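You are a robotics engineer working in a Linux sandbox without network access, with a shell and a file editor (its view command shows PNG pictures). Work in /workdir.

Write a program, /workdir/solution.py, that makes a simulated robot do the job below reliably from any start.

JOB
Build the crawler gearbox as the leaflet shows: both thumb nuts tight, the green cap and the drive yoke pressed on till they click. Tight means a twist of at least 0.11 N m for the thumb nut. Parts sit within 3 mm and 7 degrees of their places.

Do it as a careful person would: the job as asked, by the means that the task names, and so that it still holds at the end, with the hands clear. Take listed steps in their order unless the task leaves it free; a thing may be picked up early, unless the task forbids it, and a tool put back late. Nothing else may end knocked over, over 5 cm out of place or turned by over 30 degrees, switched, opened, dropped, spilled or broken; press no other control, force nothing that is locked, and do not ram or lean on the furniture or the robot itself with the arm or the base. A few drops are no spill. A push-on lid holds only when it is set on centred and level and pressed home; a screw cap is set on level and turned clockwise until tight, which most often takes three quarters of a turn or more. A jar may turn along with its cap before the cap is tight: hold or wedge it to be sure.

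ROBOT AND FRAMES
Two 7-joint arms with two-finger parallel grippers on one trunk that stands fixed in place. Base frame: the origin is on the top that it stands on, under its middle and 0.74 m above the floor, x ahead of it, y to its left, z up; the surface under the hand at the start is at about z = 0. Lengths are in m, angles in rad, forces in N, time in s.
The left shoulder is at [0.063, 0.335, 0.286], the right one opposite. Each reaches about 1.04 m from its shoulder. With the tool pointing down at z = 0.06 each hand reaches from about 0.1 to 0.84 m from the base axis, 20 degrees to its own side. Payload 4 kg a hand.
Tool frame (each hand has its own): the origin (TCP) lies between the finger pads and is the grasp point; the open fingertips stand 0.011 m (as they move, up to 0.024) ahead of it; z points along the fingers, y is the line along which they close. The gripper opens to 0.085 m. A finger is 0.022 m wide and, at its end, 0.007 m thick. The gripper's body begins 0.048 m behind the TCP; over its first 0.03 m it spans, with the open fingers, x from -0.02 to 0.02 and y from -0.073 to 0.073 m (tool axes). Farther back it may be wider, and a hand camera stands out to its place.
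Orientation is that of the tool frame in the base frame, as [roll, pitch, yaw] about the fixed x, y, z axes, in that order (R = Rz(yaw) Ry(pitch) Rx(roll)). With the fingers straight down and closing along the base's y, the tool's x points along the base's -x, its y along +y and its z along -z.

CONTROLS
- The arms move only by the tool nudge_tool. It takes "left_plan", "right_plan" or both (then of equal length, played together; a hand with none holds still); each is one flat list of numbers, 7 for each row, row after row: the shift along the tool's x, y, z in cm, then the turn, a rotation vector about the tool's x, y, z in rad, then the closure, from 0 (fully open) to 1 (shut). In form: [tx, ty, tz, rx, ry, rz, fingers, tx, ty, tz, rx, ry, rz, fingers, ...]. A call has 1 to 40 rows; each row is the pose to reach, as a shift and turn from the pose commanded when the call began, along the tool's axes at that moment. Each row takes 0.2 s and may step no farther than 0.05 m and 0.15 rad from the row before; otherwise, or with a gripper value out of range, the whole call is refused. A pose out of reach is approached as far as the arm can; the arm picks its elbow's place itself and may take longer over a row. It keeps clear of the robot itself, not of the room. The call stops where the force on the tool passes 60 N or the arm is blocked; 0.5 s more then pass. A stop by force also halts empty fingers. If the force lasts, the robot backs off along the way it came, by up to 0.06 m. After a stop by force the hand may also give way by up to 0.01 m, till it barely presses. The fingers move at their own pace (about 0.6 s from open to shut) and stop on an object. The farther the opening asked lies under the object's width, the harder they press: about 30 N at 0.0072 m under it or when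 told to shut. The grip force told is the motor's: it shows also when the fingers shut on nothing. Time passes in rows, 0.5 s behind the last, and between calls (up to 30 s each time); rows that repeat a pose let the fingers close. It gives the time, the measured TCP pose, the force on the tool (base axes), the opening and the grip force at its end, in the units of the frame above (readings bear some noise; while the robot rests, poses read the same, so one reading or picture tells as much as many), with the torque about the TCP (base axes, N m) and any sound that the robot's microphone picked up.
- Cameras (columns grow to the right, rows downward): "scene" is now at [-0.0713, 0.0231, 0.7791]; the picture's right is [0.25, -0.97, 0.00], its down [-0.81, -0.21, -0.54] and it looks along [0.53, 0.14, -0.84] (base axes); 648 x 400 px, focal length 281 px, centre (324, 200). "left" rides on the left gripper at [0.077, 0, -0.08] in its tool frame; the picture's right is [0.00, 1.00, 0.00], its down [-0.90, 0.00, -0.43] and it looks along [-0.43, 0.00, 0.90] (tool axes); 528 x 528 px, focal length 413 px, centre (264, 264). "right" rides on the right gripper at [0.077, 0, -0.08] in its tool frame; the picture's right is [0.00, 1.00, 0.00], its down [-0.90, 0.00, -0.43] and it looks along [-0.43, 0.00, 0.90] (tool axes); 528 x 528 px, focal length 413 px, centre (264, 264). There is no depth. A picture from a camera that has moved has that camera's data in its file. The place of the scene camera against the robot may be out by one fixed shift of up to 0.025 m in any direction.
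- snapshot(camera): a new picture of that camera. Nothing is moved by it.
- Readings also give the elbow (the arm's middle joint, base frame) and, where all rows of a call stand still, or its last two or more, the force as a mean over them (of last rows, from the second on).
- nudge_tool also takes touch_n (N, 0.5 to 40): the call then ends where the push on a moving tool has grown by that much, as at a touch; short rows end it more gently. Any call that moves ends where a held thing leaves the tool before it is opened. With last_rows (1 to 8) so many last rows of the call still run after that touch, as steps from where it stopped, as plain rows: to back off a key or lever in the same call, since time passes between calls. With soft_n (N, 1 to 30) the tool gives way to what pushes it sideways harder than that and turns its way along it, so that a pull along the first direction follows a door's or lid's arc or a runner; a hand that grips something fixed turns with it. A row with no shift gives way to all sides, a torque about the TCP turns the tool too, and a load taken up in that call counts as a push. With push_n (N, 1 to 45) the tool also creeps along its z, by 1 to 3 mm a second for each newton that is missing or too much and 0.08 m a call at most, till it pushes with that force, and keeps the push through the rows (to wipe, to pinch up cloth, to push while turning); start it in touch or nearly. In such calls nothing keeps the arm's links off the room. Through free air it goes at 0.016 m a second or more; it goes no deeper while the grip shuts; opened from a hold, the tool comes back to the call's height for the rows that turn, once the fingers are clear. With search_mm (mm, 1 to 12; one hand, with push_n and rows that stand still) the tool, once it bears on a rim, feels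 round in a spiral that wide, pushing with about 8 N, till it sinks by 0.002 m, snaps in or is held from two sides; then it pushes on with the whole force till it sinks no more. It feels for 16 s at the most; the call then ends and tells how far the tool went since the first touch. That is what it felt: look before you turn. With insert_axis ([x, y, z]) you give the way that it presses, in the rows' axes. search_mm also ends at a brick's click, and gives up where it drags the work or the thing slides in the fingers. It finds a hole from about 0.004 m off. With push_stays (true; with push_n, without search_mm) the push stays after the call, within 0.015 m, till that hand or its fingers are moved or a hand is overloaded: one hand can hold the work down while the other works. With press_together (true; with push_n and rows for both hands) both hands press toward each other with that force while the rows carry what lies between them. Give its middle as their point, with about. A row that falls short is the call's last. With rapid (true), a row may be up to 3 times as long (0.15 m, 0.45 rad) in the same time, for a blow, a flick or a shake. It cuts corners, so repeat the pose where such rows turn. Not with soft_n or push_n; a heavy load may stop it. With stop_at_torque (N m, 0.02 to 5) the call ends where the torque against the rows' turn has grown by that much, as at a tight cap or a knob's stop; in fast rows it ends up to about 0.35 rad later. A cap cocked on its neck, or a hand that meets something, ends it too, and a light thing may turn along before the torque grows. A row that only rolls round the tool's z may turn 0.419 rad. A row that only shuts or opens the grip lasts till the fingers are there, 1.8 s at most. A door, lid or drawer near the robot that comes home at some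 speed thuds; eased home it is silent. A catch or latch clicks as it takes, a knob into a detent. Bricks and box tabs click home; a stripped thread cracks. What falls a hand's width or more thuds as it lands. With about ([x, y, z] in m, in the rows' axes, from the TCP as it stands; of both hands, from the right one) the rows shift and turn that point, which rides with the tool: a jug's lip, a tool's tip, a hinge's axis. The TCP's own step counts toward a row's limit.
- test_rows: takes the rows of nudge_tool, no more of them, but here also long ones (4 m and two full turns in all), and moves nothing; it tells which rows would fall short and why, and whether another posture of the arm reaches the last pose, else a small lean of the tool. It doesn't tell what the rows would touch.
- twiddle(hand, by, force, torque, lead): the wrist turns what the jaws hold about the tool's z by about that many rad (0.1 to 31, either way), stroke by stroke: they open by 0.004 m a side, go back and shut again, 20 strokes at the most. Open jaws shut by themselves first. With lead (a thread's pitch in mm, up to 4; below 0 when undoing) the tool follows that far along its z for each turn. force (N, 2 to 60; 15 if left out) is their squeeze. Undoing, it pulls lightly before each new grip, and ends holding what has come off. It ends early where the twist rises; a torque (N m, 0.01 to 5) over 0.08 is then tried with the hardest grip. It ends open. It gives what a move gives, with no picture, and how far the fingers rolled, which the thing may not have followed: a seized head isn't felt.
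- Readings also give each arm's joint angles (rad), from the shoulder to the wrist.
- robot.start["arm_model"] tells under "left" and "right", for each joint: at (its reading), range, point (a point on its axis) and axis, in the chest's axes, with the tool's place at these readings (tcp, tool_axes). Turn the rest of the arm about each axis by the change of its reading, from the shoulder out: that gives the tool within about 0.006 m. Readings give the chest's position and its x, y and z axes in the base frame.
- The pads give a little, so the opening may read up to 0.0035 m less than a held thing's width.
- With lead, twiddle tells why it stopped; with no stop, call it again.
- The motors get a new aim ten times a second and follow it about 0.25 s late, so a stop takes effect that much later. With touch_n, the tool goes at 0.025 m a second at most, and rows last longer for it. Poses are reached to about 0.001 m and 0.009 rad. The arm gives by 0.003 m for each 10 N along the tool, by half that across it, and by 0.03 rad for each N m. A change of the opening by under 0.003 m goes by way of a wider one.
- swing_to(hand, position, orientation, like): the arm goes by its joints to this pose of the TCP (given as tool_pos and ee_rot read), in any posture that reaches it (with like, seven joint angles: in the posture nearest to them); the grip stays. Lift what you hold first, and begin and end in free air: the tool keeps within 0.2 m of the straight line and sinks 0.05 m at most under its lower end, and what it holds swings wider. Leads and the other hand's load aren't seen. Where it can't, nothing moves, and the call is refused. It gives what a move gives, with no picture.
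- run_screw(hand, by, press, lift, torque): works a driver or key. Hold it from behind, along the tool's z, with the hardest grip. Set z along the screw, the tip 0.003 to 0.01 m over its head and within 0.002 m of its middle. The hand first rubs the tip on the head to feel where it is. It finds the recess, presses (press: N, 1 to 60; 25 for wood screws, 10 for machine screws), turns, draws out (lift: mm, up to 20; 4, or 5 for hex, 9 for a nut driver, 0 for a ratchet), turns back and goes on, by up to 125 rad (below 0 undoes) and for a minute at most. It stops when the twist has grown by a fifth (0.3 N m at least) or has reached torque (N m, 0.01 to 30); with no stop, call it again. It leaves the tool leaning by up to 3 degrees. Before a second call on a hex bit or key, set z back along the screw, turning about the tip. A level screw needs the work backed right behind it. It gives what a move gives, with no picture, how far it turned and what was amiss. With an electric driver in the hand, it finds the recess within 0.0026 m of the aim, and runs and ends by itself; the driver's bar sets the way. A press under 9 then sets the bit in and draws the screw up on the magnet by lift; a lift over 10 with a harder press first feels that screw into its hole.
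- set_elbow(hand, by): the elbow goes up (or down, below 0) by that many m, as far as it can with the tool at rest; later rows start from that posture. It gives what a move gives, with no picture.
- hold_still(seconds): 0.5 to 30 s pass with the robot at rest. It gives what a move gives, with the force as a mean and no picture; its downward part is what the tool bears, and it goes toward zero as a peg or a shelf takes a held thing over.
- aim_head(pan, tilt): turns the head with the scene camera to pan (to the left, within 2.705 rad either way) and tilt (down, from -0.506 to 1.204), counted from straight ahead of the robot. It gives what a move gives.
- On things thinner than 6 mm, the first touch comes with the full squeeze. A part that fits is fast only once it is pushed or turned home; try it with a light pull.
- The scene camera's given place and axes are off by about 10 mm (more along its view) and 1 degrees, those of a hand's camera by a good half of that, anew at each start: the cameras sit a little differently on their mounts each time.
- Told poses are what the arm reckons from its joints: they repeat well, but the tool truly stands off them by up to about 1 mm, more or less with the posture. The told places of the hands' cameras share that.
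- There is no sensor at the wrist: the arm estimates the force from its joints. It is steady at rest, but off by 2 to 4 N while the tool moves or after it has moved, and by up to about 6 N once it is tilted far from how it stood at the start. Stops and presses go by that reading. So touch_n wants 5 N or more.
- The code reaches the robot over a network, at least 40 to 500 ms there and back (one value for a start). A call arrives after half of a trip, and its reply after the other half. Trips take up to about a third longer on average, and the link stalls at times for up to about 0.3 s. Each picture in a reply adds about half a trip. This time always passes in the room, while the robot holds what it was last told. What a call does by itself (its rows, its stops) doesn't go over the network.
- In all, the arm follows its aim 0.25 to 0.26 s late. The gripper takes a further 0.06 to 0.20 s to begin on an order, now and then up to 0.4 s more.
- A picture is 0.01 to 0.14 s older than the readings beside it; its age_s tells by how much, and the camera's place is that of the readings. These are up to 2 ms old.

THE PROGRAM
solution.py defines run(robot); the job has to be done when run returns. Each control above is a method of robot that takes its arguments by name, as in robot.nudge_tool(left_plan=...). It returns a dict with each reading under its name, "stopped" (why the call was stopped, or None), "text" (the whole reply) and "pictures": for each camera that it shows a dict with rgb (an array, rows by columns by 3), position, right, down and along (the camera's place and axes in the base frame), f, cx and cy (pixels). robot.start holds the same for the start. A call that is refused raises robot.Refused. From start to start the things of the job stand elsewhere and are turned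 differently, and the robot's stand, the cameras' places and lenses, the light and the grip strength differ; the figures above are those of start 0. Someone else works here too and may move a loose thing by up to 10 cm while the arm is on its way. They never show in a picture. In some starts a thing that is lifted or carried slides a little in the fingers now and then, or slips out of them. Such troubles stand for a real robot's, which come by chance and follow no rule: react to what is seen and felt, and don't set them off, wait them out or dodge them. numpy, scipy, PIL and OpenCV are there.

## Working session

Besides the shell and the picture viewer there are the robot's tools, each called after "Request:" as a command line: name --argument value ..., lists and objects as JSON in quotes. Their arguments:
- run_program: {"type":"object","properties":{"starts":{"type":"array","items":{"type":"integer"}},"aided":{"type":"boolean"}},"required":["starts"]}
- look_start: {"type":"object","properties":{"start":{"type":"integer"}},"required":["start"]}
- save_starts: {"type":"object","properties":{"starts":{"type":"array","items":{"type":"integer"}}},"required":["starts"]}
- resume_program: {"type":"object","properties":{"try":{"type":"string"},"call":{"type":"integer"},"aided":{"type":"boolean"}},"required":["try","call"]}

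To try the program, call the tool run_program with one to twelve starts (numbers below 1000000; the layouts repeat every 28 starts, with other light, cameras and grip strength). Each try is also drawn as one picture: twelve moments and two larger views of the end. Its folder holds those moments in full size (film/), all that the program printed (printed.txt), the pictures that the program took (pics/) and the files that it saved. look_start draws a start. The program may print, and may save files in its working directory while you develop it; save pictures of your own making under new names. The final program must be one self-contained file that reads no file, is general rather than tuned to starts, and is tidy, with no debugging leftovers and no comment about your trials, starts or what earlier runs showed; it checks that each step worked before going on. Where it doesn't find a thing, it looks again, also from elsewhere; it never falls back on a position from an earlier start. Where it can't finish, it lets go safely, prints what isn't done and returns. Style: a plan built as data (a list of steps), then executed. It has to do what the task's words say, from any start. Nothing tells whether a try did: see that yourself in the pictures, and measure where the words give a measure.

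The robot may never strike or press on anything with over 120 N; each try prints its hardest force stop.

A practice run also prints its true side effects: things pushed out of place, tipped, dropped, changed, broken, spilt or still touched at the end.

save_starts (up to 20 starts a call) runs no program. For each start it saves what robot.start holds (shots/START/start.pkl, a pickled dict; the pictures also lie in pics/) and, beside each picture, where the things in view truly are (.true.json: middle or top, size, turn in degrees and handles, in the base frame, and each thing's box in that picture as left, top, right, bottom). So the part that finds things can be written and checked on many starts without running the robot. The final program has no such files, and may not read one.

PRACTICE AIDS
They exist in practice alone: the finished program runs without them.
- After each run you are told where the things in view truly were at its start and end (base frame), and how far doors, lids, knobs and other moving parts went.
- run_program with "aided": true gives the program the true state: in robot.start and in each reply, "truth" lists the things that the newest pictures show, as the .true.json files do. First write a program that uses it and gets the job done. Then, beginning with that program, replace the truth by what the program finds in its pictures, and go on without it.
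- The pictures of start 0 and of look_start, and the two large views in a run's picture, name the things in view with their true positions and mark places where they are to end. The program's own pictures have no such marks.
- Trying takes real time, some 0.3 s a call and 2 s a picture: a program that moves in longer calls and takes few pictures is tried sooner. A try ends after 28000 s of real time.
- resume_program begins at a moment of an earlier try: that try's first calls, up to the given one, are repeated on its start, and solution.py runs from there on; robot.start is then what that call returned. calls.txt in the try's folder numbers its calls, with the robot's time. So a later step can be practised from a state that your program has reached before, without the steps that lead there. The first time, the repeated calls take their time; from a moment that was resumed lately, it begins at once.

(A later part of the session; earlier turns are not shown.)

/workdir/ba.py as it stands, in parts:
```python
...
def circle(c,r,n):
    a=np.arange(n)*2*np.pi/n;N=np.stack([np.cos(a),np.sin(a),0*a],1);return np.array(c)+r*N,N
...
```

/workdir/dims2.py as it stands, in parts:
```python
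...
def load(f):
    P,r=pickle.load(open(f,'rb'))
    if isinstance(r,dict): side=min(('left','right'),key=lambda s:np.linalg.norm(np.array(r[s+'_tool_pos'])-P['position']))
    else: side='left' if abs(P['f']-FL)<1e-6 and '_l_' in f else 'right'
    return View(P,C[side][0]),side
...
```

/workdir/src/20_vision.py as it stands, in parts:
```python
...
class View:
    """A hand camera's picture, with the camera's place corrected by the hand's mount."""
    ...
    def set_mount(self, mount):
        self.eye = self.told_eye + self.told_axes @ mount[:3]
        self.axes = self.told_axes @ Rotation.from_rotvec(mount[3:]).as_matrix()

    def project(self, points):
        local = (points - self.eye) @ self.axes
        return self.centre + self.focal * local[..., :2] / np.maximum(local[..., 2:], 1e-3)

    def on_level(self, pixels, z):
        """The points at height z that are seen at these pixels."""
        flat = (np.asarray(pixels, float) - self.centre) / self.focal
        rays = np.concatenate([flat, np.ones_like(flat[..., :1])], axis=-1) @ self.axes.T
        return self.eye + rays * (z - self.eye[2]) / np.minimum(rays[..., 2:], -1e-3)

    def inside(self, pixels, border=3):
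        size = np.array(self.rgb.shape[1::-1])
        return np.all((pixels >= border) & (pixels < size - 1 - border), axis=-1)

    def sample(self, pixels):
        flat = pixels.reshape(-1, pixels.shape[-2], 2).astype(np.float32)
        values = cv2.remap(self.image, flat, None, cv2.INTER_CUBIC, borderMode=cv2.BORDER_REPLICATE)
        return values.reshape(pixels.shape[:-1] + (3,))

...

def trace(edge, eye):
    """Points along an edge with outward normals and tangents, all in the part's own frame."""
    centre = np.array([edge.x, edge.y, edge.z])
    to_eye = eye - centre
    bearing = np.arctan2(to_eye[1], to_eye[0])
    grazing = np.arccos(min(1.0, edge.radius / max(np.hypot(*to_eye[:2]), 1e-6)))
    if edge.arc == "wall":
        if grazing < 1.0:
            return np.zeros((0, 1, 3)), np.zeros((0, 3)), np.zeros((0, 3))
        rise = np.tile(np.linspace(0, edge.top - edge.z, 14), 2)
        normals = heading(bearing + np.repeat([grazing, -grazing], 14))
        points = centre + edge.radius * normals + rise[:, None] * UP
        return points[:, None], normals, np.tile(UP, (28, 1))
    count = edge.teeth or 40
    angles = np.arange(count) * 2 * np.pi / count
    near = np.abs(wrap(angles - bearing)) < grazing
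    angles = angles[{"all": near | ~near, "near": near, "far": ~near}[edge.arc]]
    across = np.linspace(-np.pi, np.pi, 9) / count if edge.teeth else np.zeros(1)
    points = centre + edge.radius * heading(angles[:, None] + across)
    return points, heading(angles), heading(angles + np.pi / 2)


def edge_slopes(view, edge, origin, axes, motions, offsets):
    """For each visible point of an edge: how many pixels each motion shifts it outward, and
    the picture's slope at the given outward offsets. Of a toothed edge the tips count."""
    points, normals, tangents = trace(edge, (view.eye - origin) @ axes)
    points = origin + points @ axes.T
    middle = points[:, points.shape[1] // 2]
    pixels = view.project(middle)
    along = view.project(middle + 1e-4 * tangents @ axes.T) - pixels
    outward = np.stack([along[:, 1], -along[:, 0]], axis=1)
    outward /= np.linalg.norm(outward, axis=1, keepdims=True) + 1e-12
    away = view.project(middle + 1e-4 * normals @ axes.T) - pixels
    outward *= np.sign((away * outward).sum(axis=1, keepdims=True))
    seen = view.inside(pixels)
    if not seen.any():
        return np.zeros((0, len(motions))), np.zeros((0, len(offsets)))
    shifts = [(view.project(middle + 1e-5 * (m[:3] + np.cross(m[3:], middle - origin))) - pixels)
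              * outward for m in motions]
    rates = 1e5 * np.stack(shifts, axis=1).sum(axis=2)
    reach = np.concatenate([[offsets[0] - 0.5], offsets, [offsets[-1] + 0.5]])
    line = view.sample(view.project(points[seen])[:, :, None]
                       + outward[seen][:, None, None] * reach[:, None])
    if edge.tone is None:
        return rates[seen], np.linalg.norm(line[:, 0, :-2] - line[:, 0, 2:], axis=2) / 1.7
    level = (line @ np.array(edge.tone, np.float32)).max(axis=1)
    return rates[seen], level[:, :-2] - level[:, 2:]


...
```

View /tmp/m.png

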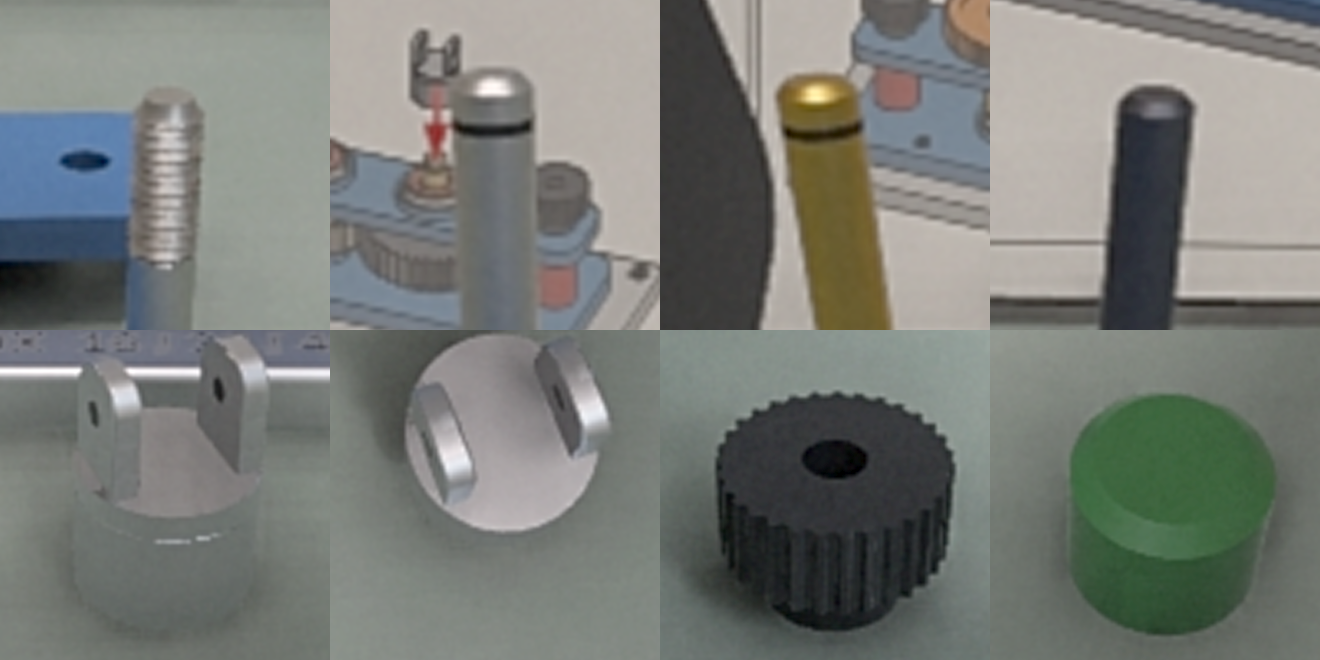

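```bash
cd /workdir
cat > src/00_head.py <<'EOF'
"""Builds the crawler gearbox as its leaflet shows.

Both hands survey the table and calibrate their cameras on the gearbox's base. Each step of
PLAN then fetches one part, watches it in the fingers on its way, feels it onto its seat,
fastens it if it is a nut or a snap-on part, and checks the result in a picture.
"""

import itertools
from dataclasses import dataclass
from functools import cached_property

import cv2
import numpy as np
from scipy import ndimage
from scipy.optimize import least_squares
from scipy.spatial.transform import Rotation

MM = 0.001
AHEAD, LEFT, UP = np.eye(3)


class Trouble(Exception):
    """Something did not go as it should; the step may be tried again."""


def wrap(angle):
    return (angle + np.pi) % (2 * np.pi) - np.pi


def heading(angle):
    return np.stack([np.cos(angle), np.sin(angle), np.zeros_like(angle)], axis=-1)


def bearing_of(vector):
    return np.arctan2(vector[1], vector[0])


def turned(yaw):
    return Rotation.from_euler("z", yaw).as_matrix()


def apart(one, other):
    """The level distance between two points."""
    return np.hypot(one[0] - other[0], one[1] - other[1])


@dataclass(frozen=True)
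class Frame:
    """Where a thing is: the middle of its foot, and its axes."""
    origin: np.ndarray
    axes: np.ndarray

    @property
    def yaw(self):
        return bearing_of(self.axes[:, 0])

    def at(self, local):
        return self.origin + np.asarray(local) @ self.axes.T

    def local(self, points):
        return (points - self.origin) @ self.axes


EOF
cat > src/10_parts.py <<'EOF'
# ---------------------------------------------------------------------------
# The parts and the plan
# ---------------------------------------------------------------------------

RED, GREEN, WARM = (1, -1, 0), (-0.5, 1, -0.5), (1, 0, -1)
NOT_RED, NOT_GREEN = (-1, 1, 0), (0.5, -1, 0.5)
DARK, LIGHT = (-0.33, -0.33, -0.33), (0.33, 0.33, 0.33)


@dataclass(frozen=True)
class Edge:
    """An edge that shows in pictures, in mm. The tone is a mix of colours that is higher inside
    the edge than outside (None: any change). Of a circle "all" shows, or its "near" or "far"
    arc; a "wall" is a cylinder's two outlines from z up to top; a "line" runs along y."""
    radius: float
    z: float
    tone: tuple = None
    arc: str = "all"
    teeth: int = 0
    top: float = 0.0
    x: float = 0.0
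    y: float = 0.0


@dataclass(frozen=True)
class Patch:
    """How a part looks from afar: ranges of its tones, its width in mm and how full it is."""
    red: tuple
    blue: tuple
    light: tuple
    width: tuple
    full: tuple = (0.7, 1.1)


@dataclass(frozen=True)
class Kind:
    """A kind of part. The fingertips are set at the height tip above its foot."""
    name: str
    width: float
    height: float
    tip: float
    edges: tuple
    patch: Patch = None
    length: float = 0.0


def shaft(name, length, tone):
    edges = (Edge(4, length - 32, tone, "wall", top=length - 7), Edge(4, length - 1, tone, "far"))
    return Kind(name, 8 * MM, length * MM, (length - 18) * MM, edges)


def rings(z):
    return tuple(Edge(radius, z, x=x / MM) for x in POCKETS for radius in (14.0, 11.65))


ANY = (-9, 9)
POCKETS = FIRST, MIDDLE, OUTPUT = -37.5 * MM, -7.5 * MM, 37.5 * MM
STUDS = (-82.5 * MM, 82.5 * MM)
SCREWS = tuple(Edge(3, z, DARK, x=x, y=y * side) for side in (-1, 1) for x, y, z in
               ((-64.5, 23, 14.1), (65.5, 23, 14.1), (-102, 34, 6.1), (102, 34, 6.1)))
BASE_EDGES = SCREWS + rings(17)

BEARING = Kind("bearing", 22 * MM, 7 * MM, 3 * MM,
               (Edge(9, 6.9, RED), Edge(6, 6.9, NOT_RED)),
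               Patch((0.25, 9), (-0.25, 0.3), ANY, (15, 24), (0.3, 0.75)))
LONG_SHAFT = shaft("long shaft", 66, None)
SHORT_SHAFT = shaft("short shaft", 45, DARK)
OUTPUT_SHAFT = shaft("output shaft", 56, WARM)
SMALL_GEAR = Kind("small gear", 19 * MM, 15 * MM, 3 * MM,
                  (Edge(10.8, 14, WARM, "far", 16), Edge(10.8, 1, WARM, "near", 16), Edge(4.4, 15, DARK)),
                  Patch((0.1, 0.45), (-1.2, -0.35), ANY, (20, 34)))
IDLER_GEAR = Kind("idler gear", 39 * MM, 15 * MM, 3 * MM,
                  (Edge(20.7, 13.5, LIGHT, "all", 32), Edge(4.4, 15, DARK), Edge(14.5, 13.5)),
                  Patch((0.06, 0.25), (-0.15, 0.06), (0.0, 9), (37, 52)))
LARGE_GEAR = Kind("large gear", 49 * MM, 15 * MM, 3 * MM,
                  (Edge(25.3, 13.5, DARK, "far", 40), Edge(25.3, 1.5, DARK, "near", 40),
                   Edge(4.4, 15, DARK), Edge(19.1, 13.5)),
                  Patch((-0.05, 0.15), (0.07, 0.3), (-9, -0.3), (44, 62)))
SPACER = Kind("spacer", 15 * MM, 24 * MM, 6 * MM,
              (Edge(7.5, 24, RED, "far"), Edge(7.5, 0, RED, "near"), Edge(7.5, 4, RED, "wall", top=22),
               Edge(3.3, 24)),
              Patch((0.25, 9), (-0.25, 0.3), ANY, (13, 32), (0.75, 1.1)))
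BRIDGE = Kind("bridge", 34 * MM, 10 * MM, 1 * MM,
              rings(10) + tuple(Edge(3.4, 7, DARK, x=x / MM) for x in STUDS), length=190 * MM)
NUT = Kind("thumb nut", 22 * MM, 18 * MM, 7 * MM,
           (Edge(11.2, 18, DARK, "far", 30), Edge(11.2, 6, DARK, "near", 30), Edge(3, 18, DARK)),
           Patch((-0.05, 0.15), (0.05, 0.3), (-9, -0.45), (19, 31)))
SPUR_GEAR = Kind("spur gear", 49 * MM, 12 * MM, 2.5 * MM,
                 (Edge(25.2, 10.5, WARM, "far", 62), Edge(25.2, 0.8, WARM, "near", 62),
                  Edge(4.2, 12, DARK), Edge(19.6, 10.5)),
                 Patch((0.4, 9), (-1.2, -0.25), ANY, (45, 62)))
PRONGS = tuple(Edge(half, z, arc="line", x=x * side) for side in (-1, 1) for half, z, x in
               ((3, 24, 5), (3, 24, 8), (4.5, 14, 5)))
YOKE = Kind("drive yoke", 17 * MM, 24 * MM, 3 * MM,
            (Edge(8.5, 14, NOT_GREEN),),
            Patch((0.03, 0.18), (0.02, 0.18), (-0.45, 9), (12, 26), (0.5, 1.1)))
CAP = Kind("green cap", 18 * MM, 15 * MM, 4 * MM,
           (Edge(8.9, 13, GREEN, "far"), Edge(8.9, 0, GREEN, "near"), Edge(8.9, 2, GREEN, "wall", top=12)),
           Patch((-0.9, -0.2), (-0.7, -0.12), ANY, (16, 28)))
LOOSE_KINDS = (BEARING, SMALL_GEAR, IDLER_GEAR, LARGE_GEAR, SPACER, NUT, SPUR_GEAR, YOKE, CAP)


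EOF
python3 - <<'EOF'
s=open('/workdir/src/20_vision.py').read()
a=s.index("def trace(");b=s.index("def edge_slopes(")
s=s[:a]+'''def trace(edge, eye):
    """Points along an edge with outward normals and tangents, all in the part's own frame."""
    centre, radius = np.array([edge.x, edge.y, edge.z]) * MM, edge.radius * MM
    if edge.arc == "line":
        points = centre + np.linspace(-radius, radius, 6)[:, None] * LEFT
        return points[:, None], np.tile(AHEAD, (6, 1)), np.tile(LEFT, (6, 1))
    toward = bearing_of(eye - centre)
    grazing = np.arccos(min(1.0, radius / max(apart(eye, centre), 1e-6)))
    if edge.arc == "wall":
        count = 14 if grazing > 1.0 else 0
        rise = np.tile(np.linspace(0, (edge.top - edge.z) * MM, count), 2)
        normals = heading(toward + np.repeat([grazing, -grazing], count))
        points = centre + radius * normals + rise[:, None] * UP
        return points[:, None], normals, np.tile(UP, (2 * count, 1))
    count = edge.teeth or 40
    angles = np.arange(count) * 2 * np.pi / count
    near = np.abs(wrap(angles - toward)) < grazing
    angles = angles[{"all": near | ~near, "near": near, "far": ~near}[edge.arc]]
    across = np.linspace(-np.pi, np.pi, 9) / count if edge.teeth else np.zeros(1)
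    return centre + radius * heading(angles[:, None] + across), heading(angles), heading(angles + np.pi / 2)


def edge_slopes(view, edge, frame, motions, offsets):
    """For each visible point of an edge: how many pixels each motion shifts it outward, and
    the picture's slope at the given outward offsets. Of a toothed edge the tips count."""
    points, normals, tangents = trace(edge, frame.local(view.eye))
    points = frame.at(points)
    middle = points[:, points.shape[1] // 2]
    pixels = view.project(middle)
    seen = view.shows(pixels)
    if not seen.any():
        return np.zeros((0, len(motions))), np.zeros((0, len(offsets)))
    along = view.project(middle + 1e-4 * tangents @ frame.axes.T) - pixels
    outward = np.stack([along[:, 1], -along[:, 0]], axis=1)
    outward /= np.linalg.norm(outward, axis=1, keepdims=True) + 1e-12
    away = view.project(middle + 1e-4 * normals @ frame.axes.T) - pixels
    outward *= np.sign((away * outward).sum(axis=1, keepdims=True))
    nudged = [middle + 1e-5 * (m[:3] + np.cross(m[3:], middle - frame.origin)) for m in motions]
    rates = 1e5 * ((view.project(np.array(nudged)) - pixels) * outward).sum(axis=2).T
    reach = np.concatenate([[offsets[0] - 0.5], offsets, [offsets[-1] + 0.5]])
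    line = view.sample(view.project(points[seen])[:, :, None]
                       + outward[seen][:, None, None] * reach[:, None])
    if edge.tone is None:
        return rates[seen], np.linalg.norm(line[:, 0, :-2] - line[:, 0, 2:], axis=2) / 1.7
    level = (line @ np.array(edge.tone, np.float32)).max(axis=1)
    return rates[seen], level[:, :-2] - level[:, 2:]


def fit(views, edges, frame, motions, span=3 * MM):
    """Move a shape by the given motions till its edges lie on those in the views. The first
    two motions are searched over the span. Gives its frame and the share of edge points met."""
    motions = np.array(motions, float)

    def gather(reach):
        offsets = np.arange(-reach, reach + 0.1, 0.5)
        found = [edge_slopes(view, edge, frame, motions, offsets) for view in views for edge in edges]
        return offsets, np.concatenate([f[0] for f in found]), np.concatenate([f[1] for f in found])

    def moved(amounts):
        twist = amounts @ motions[:len(amounts)]
        return Frame(frame.origin + twist[:3], Rotation.from_rotvec(twist[3:]).as_matrix() @ frame.axes)

    for width in (span, span / 3) if span else ():
        offsets, rates, slopes = gather(20)
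        if len(rates) < 8:
            return frame, 0.0
        steps = np.linspace(-width, width, 25)
        grid = np.array(list(itertools.product(steps, repeat=min(2, len(motions)))))
        index = np.rint((grid @ rates[:, :grid.shape[1]].T - offsets[0]) * 2).astype(int)
        votes = np.pad(np.sqrt(np.clip(slopes, 0, 40)), ((0, 0), (1, 1)))
        scores = votes[np.arange(len(votes)), np.clip(index + 1, 0, len(offsets) + 1)].sum(axis=1)
        frame = moved(grid[scores.argmax()])

    share = 0.0
    for reach, scale in ((3, 1.5), (2.5, 1.0), (2, 0.6), (2, 0.4), (2, 0.4)):
        offsets, rates, slopes = gather(reach)
        if len(rates) < 8:
            return frame, 0.0
        rows, peak = np.arange(len(slopes)), slopes[:, 1:-1].argmax(axis=1) + 1
        before, top, after = (slopes[rows, peak + i] for i in (-1, 0, 1))
        real = (top >= before) & (top >= after) & (top > 2.0)
        misses = offsets[peak] + 0.25 * (before - after) / np.minimum(before - 2 * top + after, -1e-6)
        misses = np.where(real, misses, 0.0)
        weights = real * np.clip(top / 8, 0, 1) / (1 + (misses / scale) ** 2)
        normal = rates.T @ (rates * weights[:, None]) + np.eye(len(motions)) / (2 * MM) ** 2
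        frame = moved(np.linalg.solve(normal, rates.T @ (weights * misses)))
        share = np.mean(real & (np.abs(misses) < 0.9))
    return frame, share


def shifts(*directions):
    return [np.concatenate([direction, np.zeros(3)]) for direction in directions]


def turns(lever, *axes):
    """Turns, scaled so that one unit of each moves a point at the lever's distance by one unit."""
    return [np.concatenate([np.zeros(3), axis / lever]) for axis in axes]


'''
s=s.replace('''    def inside(self, pixels, border=3):''','''    def shows(self, pixels, border=3):''')
open('/workdir/src/20_vision.py','w').write(s)
EOF
cat > src/25_find.py <<'EOF'
# ---------------------------------------------------------------------------
# Finding things from afar
# ---------------------------------------------------------------------------

def within(value, limits):
    return (value >= limits[0]) & (value <= limits[1])


def blobs(view, mask, thinnest=2):
    """The mask's connected regions that lie wholly in the picture, each with its convex hull."""
    mask = cv2.morphologyEx(mask.astype(np.uint8), cv2.MORPH_CLOSE, np.ones((3, 3), np.uint8))
    mask = ndimage.binary_opening(mask, np.ones((thinnest, thinnest)))
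    count, labels, stats, _ = cv2.connectedComponentsWithStats(mask.astype(np.uint8))
    for label in range(1, count):
        x, y, width, height, area = stats[label]
        if area >= 40 and view.shows(np.array([[x, y], [x + width, y + height]]), 1).all():
            region = labels == label
            yield region, cv2.convexHull(cv2.findNonZero(region.astype(np.uint8)))[:, 0]


def find_loose(view):
    """The loose parts that a view shows on the bare table, as pairs of kind and place."""
    red, blue, light = view.tones
    found = []
    for mask in (np.hypot(red, blue) > 0.28, ~view.bare_table):
        for region, hull in blobs(view, mask):
            moments = cv2.moments(hull)
            area = moments["m00"] + cv2.arcLength(hull, True) / 2
            if moments["m00"] < 20:
                continue
            pixel = np.array([moments["m10"], moments["m01"]]) / moments["m00"]
            sight = view.on_level(pixel, 8 * MM) - view.eye
            scale = sight @ view.axes[:, 2] / view.focal
            slant = np.sqrt(sight @ view.axes[:, 2] / np.linalg.norm(sight))
            width = 2 * np.sqrt(area / np.pi) * scale * slant / MM
            sides = cv2.minAreaRect(hull)[1]
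            if sight[2] > -0.55 * np.linalg.norm(sight) or max(sides) > 2.2 * min(sides):
                continue
            looks = (*(np.median(tone[region]) for tone in (red, blue, light)), width, region.sum() / area)
            for kind in LOOSE_KINDS:
                patch = kind.patch
                if all(map(within, looks, (patch.red, patch.blue, patch.light, patch.width, patch.full))):
                    place = view.on_level(pixel, kind.height * (0.95 if kind is BEARING else 0.55)) * (1, 1, 0)
                    around = view.project(place + (kind.width / 2 + 12 * MM) * heading(np.arange(24) / 3.82))
                    new = all(apart(place, other) > 12 * MM for _, other in found)
                    if new and view.lookup(view.bare_table, around).mean() > 0.45:
                        found.append((kind, place))
    return found


def find_slab(view, mask, z, length, width):
    """The frame of a level slab of this size that the mask shows around height z, or None."""
    for _, hull in blobs(view, mask, thinnest=5):
        outline = view.on_level(hull, z)[:, :2].astype(np.float32)
        (x, y), sides, angle = cv2.minAreaRect(outline / MM)
        if abs(max(sides) * MM - length) < 12 * MM and -5 * MM < min(sides) * MM - width < 10 * MM:
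            yaw = np.radians(angle) + (0 if sides[0] > sides[1] else np.pi / 2)
            return Frame(np.array([x, y, 0.0]) * MM, turned(yaw))
    return None


def find_plate(view, edges, foot, z, width):
    """The frame of the blue plate of this width, turned the way that its rings lie, or None."""
    red, blue, _ = view.tones
    slab = find_slab(view, (red < -0.1) & (blue > 0.25), foot + z, 190 * MM, width)
    if slab is None:
        return None
    motions = shifts(AHEAD, LEFT) + turns(0.08, UP)
    frame, share = max((fit([view], edges, Frame(slab.origin + foot * UP, turned(slab.yaw + flip)), motions)
                        for flip in (0, np.pi)), key=lambda result: result[1])
    return frame if share > 0.3 else None


def find_base(view):
    return find_plate(view, BASE_EDGES, 0.0, 10 * MM, 60 * MM)


def find_bridge(view):
    return find_plate(view, BRIDGE.edges, 11 * MM, 4 * MM, BRIDGE.width)


def find_shafts(view):
    """The shafts that stand in the grey rack's three sockets, as pairs of kind and place."""
    red, blue, light = view.tones
    grey = within(red, (0.04, 0.2)) & within(blue, (0.05, 0.22)) & (light < 0.1)
    rack = find_slab(view, grey, 3 * MM, 120 * MM, 36 * MM)
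    if rack is None:
        return []
    found = []
    for x in (-45 * MM, 0.0, 45 * MM):
        place = rack.at([x, 0, 6 * MM])
        pixels = view.project(place + np.linspace(20 * MM, 40 * MM, 9)[:, None] * UP)
        found.append((place, np.median(view.lookup(blue, pixels)), np.median(view.lookup(light, pixels))))
    return found


def calibrate(views, base):
    """The camera's mount and the base's frame that explain all the views of the base's screws."""
    screws = np.array([[screw.x, screw.y, screw.z] for screw in SCREWS]) * MM
    sightings = []
    for view, frame in views:
        frame, _ = fit([view], BASE_EDGES, frame, shifts(AHEAD, LEFT, UP) + turns(0.08, UP))
        frame, share = fit([view], SCREWS, frame, shifts(AHEAD, LEFT, UP) + turns(0.08, AHEAD, LEFT, UP), 0)
        if share > 0.5:
            sightings.append((view, view.project(frame.at(screws))))
    if len(sightings) < 3:
        raise Trouble("the base's screws are not seen well enough")

    def misses(values):
        points = Frame(values[6:9], turned(values[9])).at(screws)
        rows = [values[:3] / (20 * MM), values[3:6] / 0.03, [values[8] / (0.5 * MM)]]
        for view, pixels in sightings:
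            view.set_mount(values[:6])
            rows.append((view.project(points) - pixels).ravel())
        return np.concatenate(rows)

    guess = np.concatenate([np.zeros(6), base.origin, [base.yaw]])
    result = least_squares(misses, guess, loss="soft_l1", f_scale=0.5, x_scale=0.01)
    if np.median(np.abs(result.fun)) > 0.6:
        raise Trouble("the views of the base do not agree")
    return result.x[:6], Frame(result.x[6:9], turned(result.x[9]))


EOF
python3 - <<'EOF'
s=open('/workdir/src/20_vision.py').read()
s=s.replace('''    def sample(self, pixels):''','''    def lookup(self, layer, pixels):
        """A layer's values at these pixels; zero outside the picture."""
        seen = self.shows(pixels, 0)
        columns, rows = np.moveaxis(np.rint(pixels * seen[..., None]).astype(int), -1, 0)
        return layer[rows, columns] * seen

    def sample(self, pixels):''')
open('/workdir/src/20_vision.py','w').write(s)
EOF
cat > vhead.py <<'EOF'
import glob,pickle,json,sys
for _f in sorted(glob.glob('/workdir/src/[0-8]*.py')): exec(compile(open(_f).read(),_f,'exec'))
from dataclasses import replace
np.set_printoptions(precision=2,suppress=True,linewidth=160)
def draw(V,edges,F,half=None,size=380,dots=True):
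    c=V.project(F.at(np.mean([[e.x,e.y,e.z] for e in edges],0)*MM));half=half or int(max(e.radius+abs(e.x) for e in edges)*MM*1.5*413/np.linalg.norm(V.eye-F.origin)+18);k=size/(2*half)
    M=np.array([[k,0,size/2-k*c[0]],[0,k,size/2-k*c[1]]]);im=cv2.warpAffine(V.rgb,M,(size,size),flags=cv2.INTER_CUBIC)
    im=np.clip(255*(im/255.)**0.75,0,255).astype(np.uint8)
    for e in edges if dots else ():
        p=trace(e,F.local(V.eye))[0];p=p[:,p.shape[1]//2]
        for u in V.project(F.at(p)): cv2.circle(im,tuple(np.rint((u-c)*k+size/2).astype(int).tolist()),1 if size>250 else 0,(0,255,255),-1)
    return np.ascontiguousarray(im[::-1,::-1])
def sheet(ims,cols,f='/tmp/m.png'):
    ims=list(ims);ims+=[ims[0]*0]*(-len(ims)%cols);cv2.imwrite(f,np.vstack([np.hstack(ims[i:i+cols]) for i in range(0,len(ims),cols)])[...,::-1])
def label(im,t): cv2.putText(im,t,(3,13),0,0.42,(255,255,0),1,cv2.LINE_AA);return im
EOF
cat > t_find.py <<'EOF'
from vhead import *
import time
for d in sorted(glob.glob('runs/010_start*')):
    s=d.split('start')[1];tr=json.load(open(f'shots/{s}/pics/000_scene.true.json'))['things'];t0=time.time()
    L=[];nb=[0,0];ng=0;sh=[]
    for f in sorted(glob.glob(d+'/sv_*')):
        V=View(pickle.load(open(f,'rb'))[0],np.zeros(6))
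        for k,p in find_loose(V):
            for e in L:
                if apart(e[1],p)<0.02 and e[0] is k: e[2]+=1;break
            else: L.append([k,p,1])
        nb['right' in f]+=find_base(V) is not None;ng+=find_bridge(V) is not None;sh+=[len(find_shafts(V))]
    out=[]
    for k,n in zip(LOOSE_KINDS,(6,1,1,1,2,2,1,1,1)):
        e=[x for x in L if x[0] is k]
        if len(e)!=n or min(x[2] for x in e)<2: out.append(f"{k.name}:{[(*np.round(x[1][:2],2).tolist(),x[2]) for x in e]}")
    print(s,'base',nb,'bridge',ng,'rack',sum(sh)//3,round(time.time()-t0,1),*out)
EOF
python3 t_find.py
```

```text
1 base [3, 1] bridge 2 rack 0 0.8 bearing:[(0.19, 0.15, 4), (0.11, 0.14, 2), (0.17, 0.24, 2), (0.3, 0.32, 2), (0.1, 0.07, 2)] spacer:[(0.47, 0.06, 2), (0.44, 0.3, 1), (0.37, 0.35, 2), (0.18, 0.24, 2), (0.11, 0.13, 2), (0.11, 0.07, 1), (0.2, 0.14, 1), (0.31, 0.31, 1)]
10 base [1, 2] bridge 2 rack 1 0.7 bearing:[(0.42, 0.14, 1), (0.27, 0.06, 3), (0.17, 0.03, 3), (0.22, -0.0, 3), (0.15, -0.13, 5), (0.41, -0.18, 1)] spacer:[(0.19, 0.06, 5), (0.4, -0.17, 1), (0.24, -0.25, 4), (0.23, -0.01, 2), (0.18, 0.02, 1), (0.28, 0.06, 1), (0.42, 0.14, 1)]
13 base [2, 2] bridge 2 rack 1 0.8 bearing:[(0.19, 0.21, 3), (0.27, 0.19, 2), (0.33, 0.16, 2), (0.15, 0.09, 3), (0.27, 0.26, 2)] spacer:[(0.28, 0.14, 4), (0.34, -0.17, 4), (0.05, 0.25, 2), (0.27, 0.18, 2), (0.19, 0.2, 3), (0.14, 0.08, 1), (0.33, 0.15, 1), (0.26, 0.26, 1)] drive yoke:[(0.15, 0.08, 1), (0.23, -0.3, 2)]
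3 base [2, 2] bridge 2 rack 0 0.9 bearing:[(0.2, 0.19, 3), (0.17, 0.29, 2), (0.05, 0.18, 1), (0.12, 0.02, 2)] spacer:[(0.38, -0.02, 2), (0.41, -0.1, 2), (0.42, -0.2, 3), (0.2, 0.19, 3), (0.17, 0.28, 2), (0.05, 0.18, 2), (-0.01, 0.08, 2), (0.13, 0.02, 2)] drive yoke:[(0.14, 0.02, 2), (-0.01, 0.08, 1), (0.11, -0.17, 3)]
4 base [2, 2] bridge 2 rack 0 0.9 spacer:[(0.38, 0.19, 3), (0.28, -0.1, 5), (0.31, 0.17, 1), (0.2, 0.23, 2), (0.15, 0.0, 2), (0.23, 0.26, 1), (0.34, 0.3, 1), (0.09, -0.06, 1)] drive yoke:[(0.14, 0.01, 1), (0.08, -0.05, 1), (0.24, -0.14, 5)]
5 base [1, 3] bridge 2 rack 2 0.8 bearing:[(0.29, 0.19, 3), (0.12, 0.14, 2), (0.39, 0.06, 1), (0.26, 0.06, 4), (0.18, 0.29, 2), (0.16, -0.07, 1)] spacer:[(0.27, -0.36, 3), (0.07, 0.01, 5), (0.3, 0.19, 2), (0.19, 0.29, 2), (0.13, 0.13, 2), (0.17, -0.07, 2), (0.27, 0.05, 1), (0.39, 0.06, 1)] drive yoke:[(0.2, -0.15, 5), (0.16, -0.06, 1)]
6 base [2, 2] bridge 2 rack 1 0.8 bearing:[(0.35, 0.22, 2), (0.27, 0.14, 3), (0.36, 0.14, 1), (0.14, 0.11, 3), (0.15, 0.01, 4)] spacer:[(0.3, 0.21, 5), (0.15, -0.24, 4), (0.25, 0.36, 3), (0.15, 0.11, 1), (0.16, -0.0, 2), (0.37, 0.13, 1), (0.27, 0.13, 1), (0.35, 0.21, 1)]
7 base [2, 2] bridge 2 rack 0 0.8 bearing:[(0.21, 0.17, 4), (0.33, 0.12, 3), (0.12, 0.07, 4), (0.18, 0.28, 2), (0.12, -0.02, 2)] spacer:[(0.44, 0.16, 2), (0.45, -0.05, 2), (0.19, 0.27, 2), (0.03, -0.13, 3), (0.12, -0.01, 2), (0.12, 0.08, 1), (0.32, 0.12, 1), (0.21, 0.18, 1)]
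8 base [1, 1] bridge 2 rack 0 0.7 bearing:[(0.43, 0.2, 2), (0.36, 0.17, 2), (0.18, 0.04, 4), (0.31, 0.26, 2), (0.28, 0.34, 1)] spacer:[(0.48, -0.11, 2), (0.42, 0.24, 2), (0.42, 0.31, 2), (0.27, 0.34, 1), (0.17, 0.02, 2), (0.35, 0.15, 1), (0.42, 0.17, 1), (0.31, 0.24, 1), (0.27, 0.32, 1)]
9 base [2, 2] bridge 2 rack 0 0.8 bearing:[(0.35, 0.18, 1), (0.12, 0.14, 1), (0.21, -0.18, 4), (0.14, 0.04, 2), (0.43, -0.18, 1)] small gear:[(0.13, -0.19, 4), (0.15, -0.19, 1)] idler gear:[(0.41, -0.08, 1), (0.43, -0.09, 1)] spacer:[(0.42, 0.11, 1), (0.33, -0.16, 2), (0.4, -0.16, 1), (0.2, -0.18, 1), (0.48, -0.23, 2), (0.13, 0.15, 2), (0.35, -0.17, 1), (0.15, 0.02, 1), (0.45, 0.1, 1), (0.37, 0.18, 1)] drive yoke:[(0.12, 0.03, 2), (0.15, -0.09, 4)] green cap:[(0.07, -0.08, 4), (0.1, -0.09, 1)]
```

```bash
cd /workdir && cat > t_feat.py <<'EOF'
from vhead import *
R={}
for d in sorted(glob.glob('runs/010_start*')):
    s=d.split('start')[1];tr=json.load(open(f'shots/{s}/pics/000_scene.true.json'))['things']
    for f in sorted(glob.glob(d+'/sv_*')):
        V=View(pickle.load(open(f,'rb'))[0],np.zeros(6));red,blue,light=V.tones
        for region,hull in blobs(V,np.hypot(red,blue)>0.28):
            m=cv2.moments(hull)
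            if m['m00']<20: continue
            px=np.array([m['m10'],m['m01']])/m['m00'];X=V.on_level(px,0.008)
            for t in tr:
                if t['name'] in('ball bearing','spacer') and apart(t['centre'],X)<0.015:
                    area=m['m00']+cv2.arcLength(hull,True)/2;sight=X-V.eye;dep=sight@V.axes[:,2]
                    core=V.lookup(red,px+0.25*(hull-px))
                    R.setdefault(t['name'],[]).append((np.median(red[region]),np.median(blue[region]),np.median(core),np.median(core)/np.median(red[region]),2*np.sqrt(area/np.pi)*dep/V.focal*np.sqrt(dep/np.linalg.norm(sight))/MM,region.sum()/area))
        for t in tr:
            if t['name']=='long shaft':
                c=np.array(t['centre'][:2]+[0.003]);P=c+np.array([[0,0.022,0],[0,-0.022,0]]);px=V.project(P)
                if V.shows(px,30).all() and V.eye[2]>0.3: R.setdefault('rack',[]).append([V.lookup(x,px).mean() for x in(red,blue,light)])
                px=V.project(c+[0.075,0,0.03])[None]
for k,v in R.items(): print(k,len(v));print(np.percentile(v,[0,5,50,95,100],axis=0))
ims=[]
for s in(1,3,7,9):
  for n in ('left0','right0'):
    V=View(pickle.load(open(f'runs/010_start{s}/sv_{n}.pkl','rb'))[0],np.zeros(6));red,blue,light=V.tones
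    grey=within(red,(0.04,0.2))&within(blue,(0.05,0.22))&(light<0.1)
    im=V.rgb.copy();im[grey,0]=255;ims.append(cv2.resize(im,(350,350)))
sheet(ims,4)
EOF
python3 t_feat.py
```

```text
ball bearing 213
[[ 0.32 -0.07 -0.01 -0.03  9.16  0.45]
 [ 0.35 -0.05 -0.   -0.   16.38  0.51]
 [ 0.49 -0.    0.04  0.09 18.52  0.7 ]
 [ 0.61  0.04  0.29  0.61 19.61  0.92]
 [ 0.67  0.06  0.8   1.43 20.24  0.98]]
spacer 59
[[ 0.53 -0.04  0.51  0.9  17.94  0.93]
 [ 0.58 -0.02  0.61  0.96 18.33  0.94]
 [ 0.85  0.    1.03  1.19 20.94  0.97]
 [ 1.02  0.05  1.24  1.42 23.54  0.98]
 [ 1.04  0.06  1.49  1.63 23.81  0.98]]
rack 20
[[ 0.06  0.06 -0.48]
 [ 0.06  0.07 -0.36]
 [ 0.08  0.1  -0.23]
 [ 0.08  0.11 -0.11]
 [ 0.08  0.11 -0.11]]
```

View /tmp/m.png

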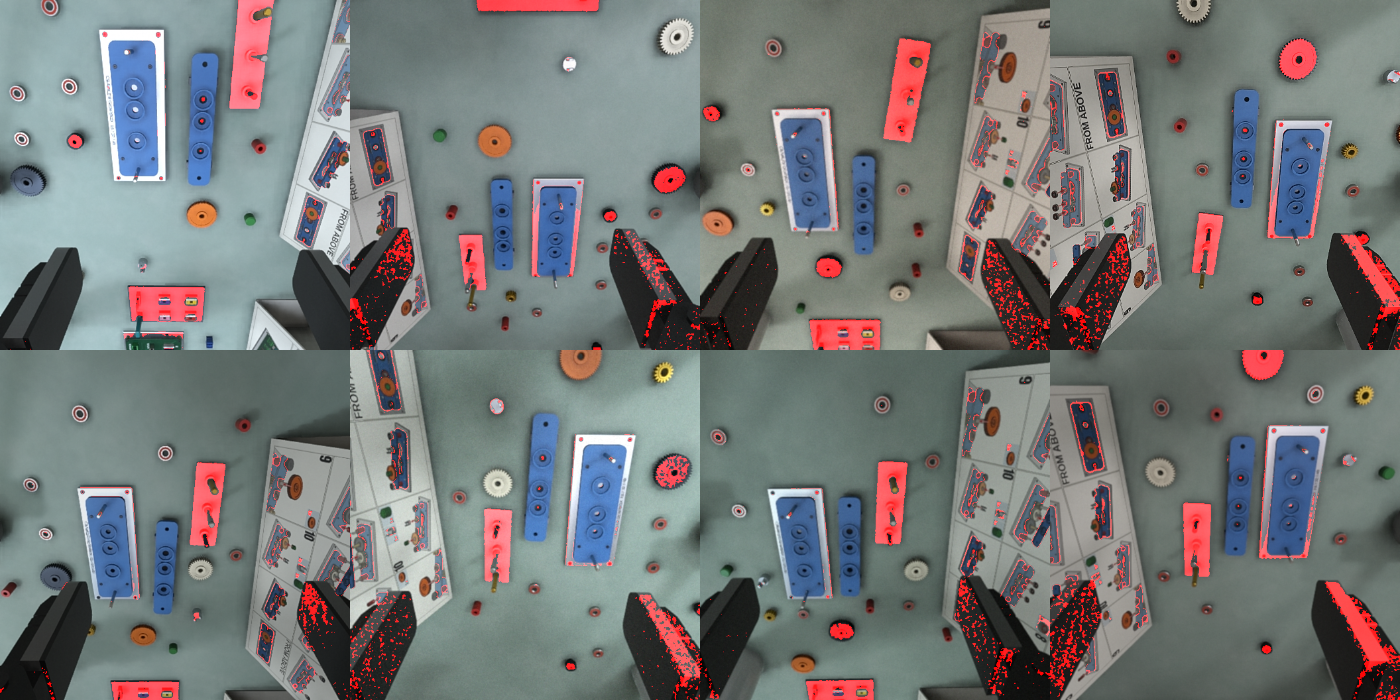

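```bash
cd /workdir && python3 - <<'EOF'
s=open('src/10_parts.py').read()
s=s.replace('''"""How a part looks from afar: ranges of its tones, its width in mm and how full it is."""''','''"""How a part looks from afar: ranges of its tones, its width in mm and its middle's redness."""''')
s=s.replace("    full: tuple = (0.7, 1.1)\n","    middle: tuple = ANY\n").replace("ANY = (-9, 9)\n","").replace("DARK, LIGHT = (-0.33, -0.33, -0.33), (0.33, 0.33, 0.33)\n","DARK, LIGHT = (-0.33, -0.33, -0.33), (0.33, 0.33, 0.33)\nANY = (-9, 9)\n")
s=s.replace("(15, 24), (0.3, 0.75))","(14, 27), (-9, 0.38))").replace("(13, 32), (0.75, 1.1))","(14, 30), (0.45, 9))").replace("(12, 26), (0.5, 1.1))","(12, 26))")
open('src/10_parts.py','w').write(s)
s=open('src/25_find.py').read()
s=s.replace('''            looks = (*(np.median(tone[region]) for tone in (red, blue, light)), width, region.sum() / area)
''','''            middle = np.median(view.lookup(red, pixel + 0.2 * (hull - pixel)))
            looks = (*(np.median(tone[region]) for tone in (red, blue, light)), width, middle)
''').replace("patch.width, patch.full","patch.width, patch.middle")
s=s.replace("            if sight[2] > -0.55","            if region.sum() < 0.4 * area or sight[2] > -0.55")
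open('src/25_find.py','w').write(s)
EOF
cat > t2.py <<'EOF'
from vhead import *
for s in(1,3,7,9):
  for n in ('left0','right0'):
    V=View(pickle.load(open(f'runs/010_start{s}/sv_{n}.pkl','rb'))[0],np.zeros(6));red,blue,light=V.tones
    grey=within(red,(0.04,0.2))&within(blue,(0.05,0.22))&(light<0.1)
    print([np.round(sorted(r[1]),0).tolist() for r in (cv2.minAreaRect(V.on_level(h,0.003)[:,:2].astype(np.float32)*1000) for _,h in blobs(V,grey,5)) if 100<max(r[1])<150],end=' ')
EOF
python3 t2.py; echo; sed -i 's/apart(e\[1\],p)<0.02/apart(e[1],p)<0.025/' t_find.py; python3 t_find.py
```

```text
[] [[44.0, 140.0]] [[45.0, 141.0]] [[10.0, 120.0], [45.0, 143.0]] [[45.0, 142.0]] [[45.0, 144.0]] [[44.0, 141.0]] [[45.0, 143.0]] 
1 base [3, 1] bridge 2 rack 0 0.8 bearing:[(0.19, 0.15, 5), (0.11, 0.14, 4), (0.17, 0.24, 4), (0.44, 0.3, 1), (0.3, 0.32, 3), (0.1, 0.07, 3)]
10 base [1, 2] bridge 2 rack 1 0.7
13 base [2, 2] bridge 2 rack 1 0.8 drive yoke:[(0.15, 0.08, 1), (0.23, -0.3, 2)]
3 base [2, 2] bridge 2 rack 0 0.9 drive yoke:[(0.14, 0.02, 2), (-0.01, 0.08, 1), (0.11, -0.17, 3)]
4 base [2, 2] bridge 2 rack 0 0.9 drive yoke:[(0.14, 0.01, 1), (0.08, -0.05, 1), (0.24, -0.14, 5)]
5 base [1, 3] bridge 2 rack 2 0.8 spacer:[(0.27, -0.36, 3), (0.07, 0.01, 5), (0.19, 0.29, 1)] drive yoke:[(0.2, -0.15, 5), (0.16, -0.06, 1)]
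6 base [2, 2] bridge 2 rack 1 0.9
7 base [2, 2] bridge 2 rack 0 0.8
8 base [1, 1] bridge 2 rack 0 0.7
9 base [2, 2] bridge 2 rack 0 0.8 bearing:[(0.35, 0.18, 1), (0.12, 0.14, 3), (0.42, 0.11, 1), (0.4, -0.17, 1), (0.2, -0.19, 5), (0.14, 0.04, 3), (0.43, -0.18, 1), (0.45, 0.1, 1), (0.37, 0.18, 1)] idler gear:[(0.41, -0.08, 1), (0.43, -0.09, 1)] drive yoke:[(0.12, 0.03, 2), (0.15, -0.09, 4)]
```

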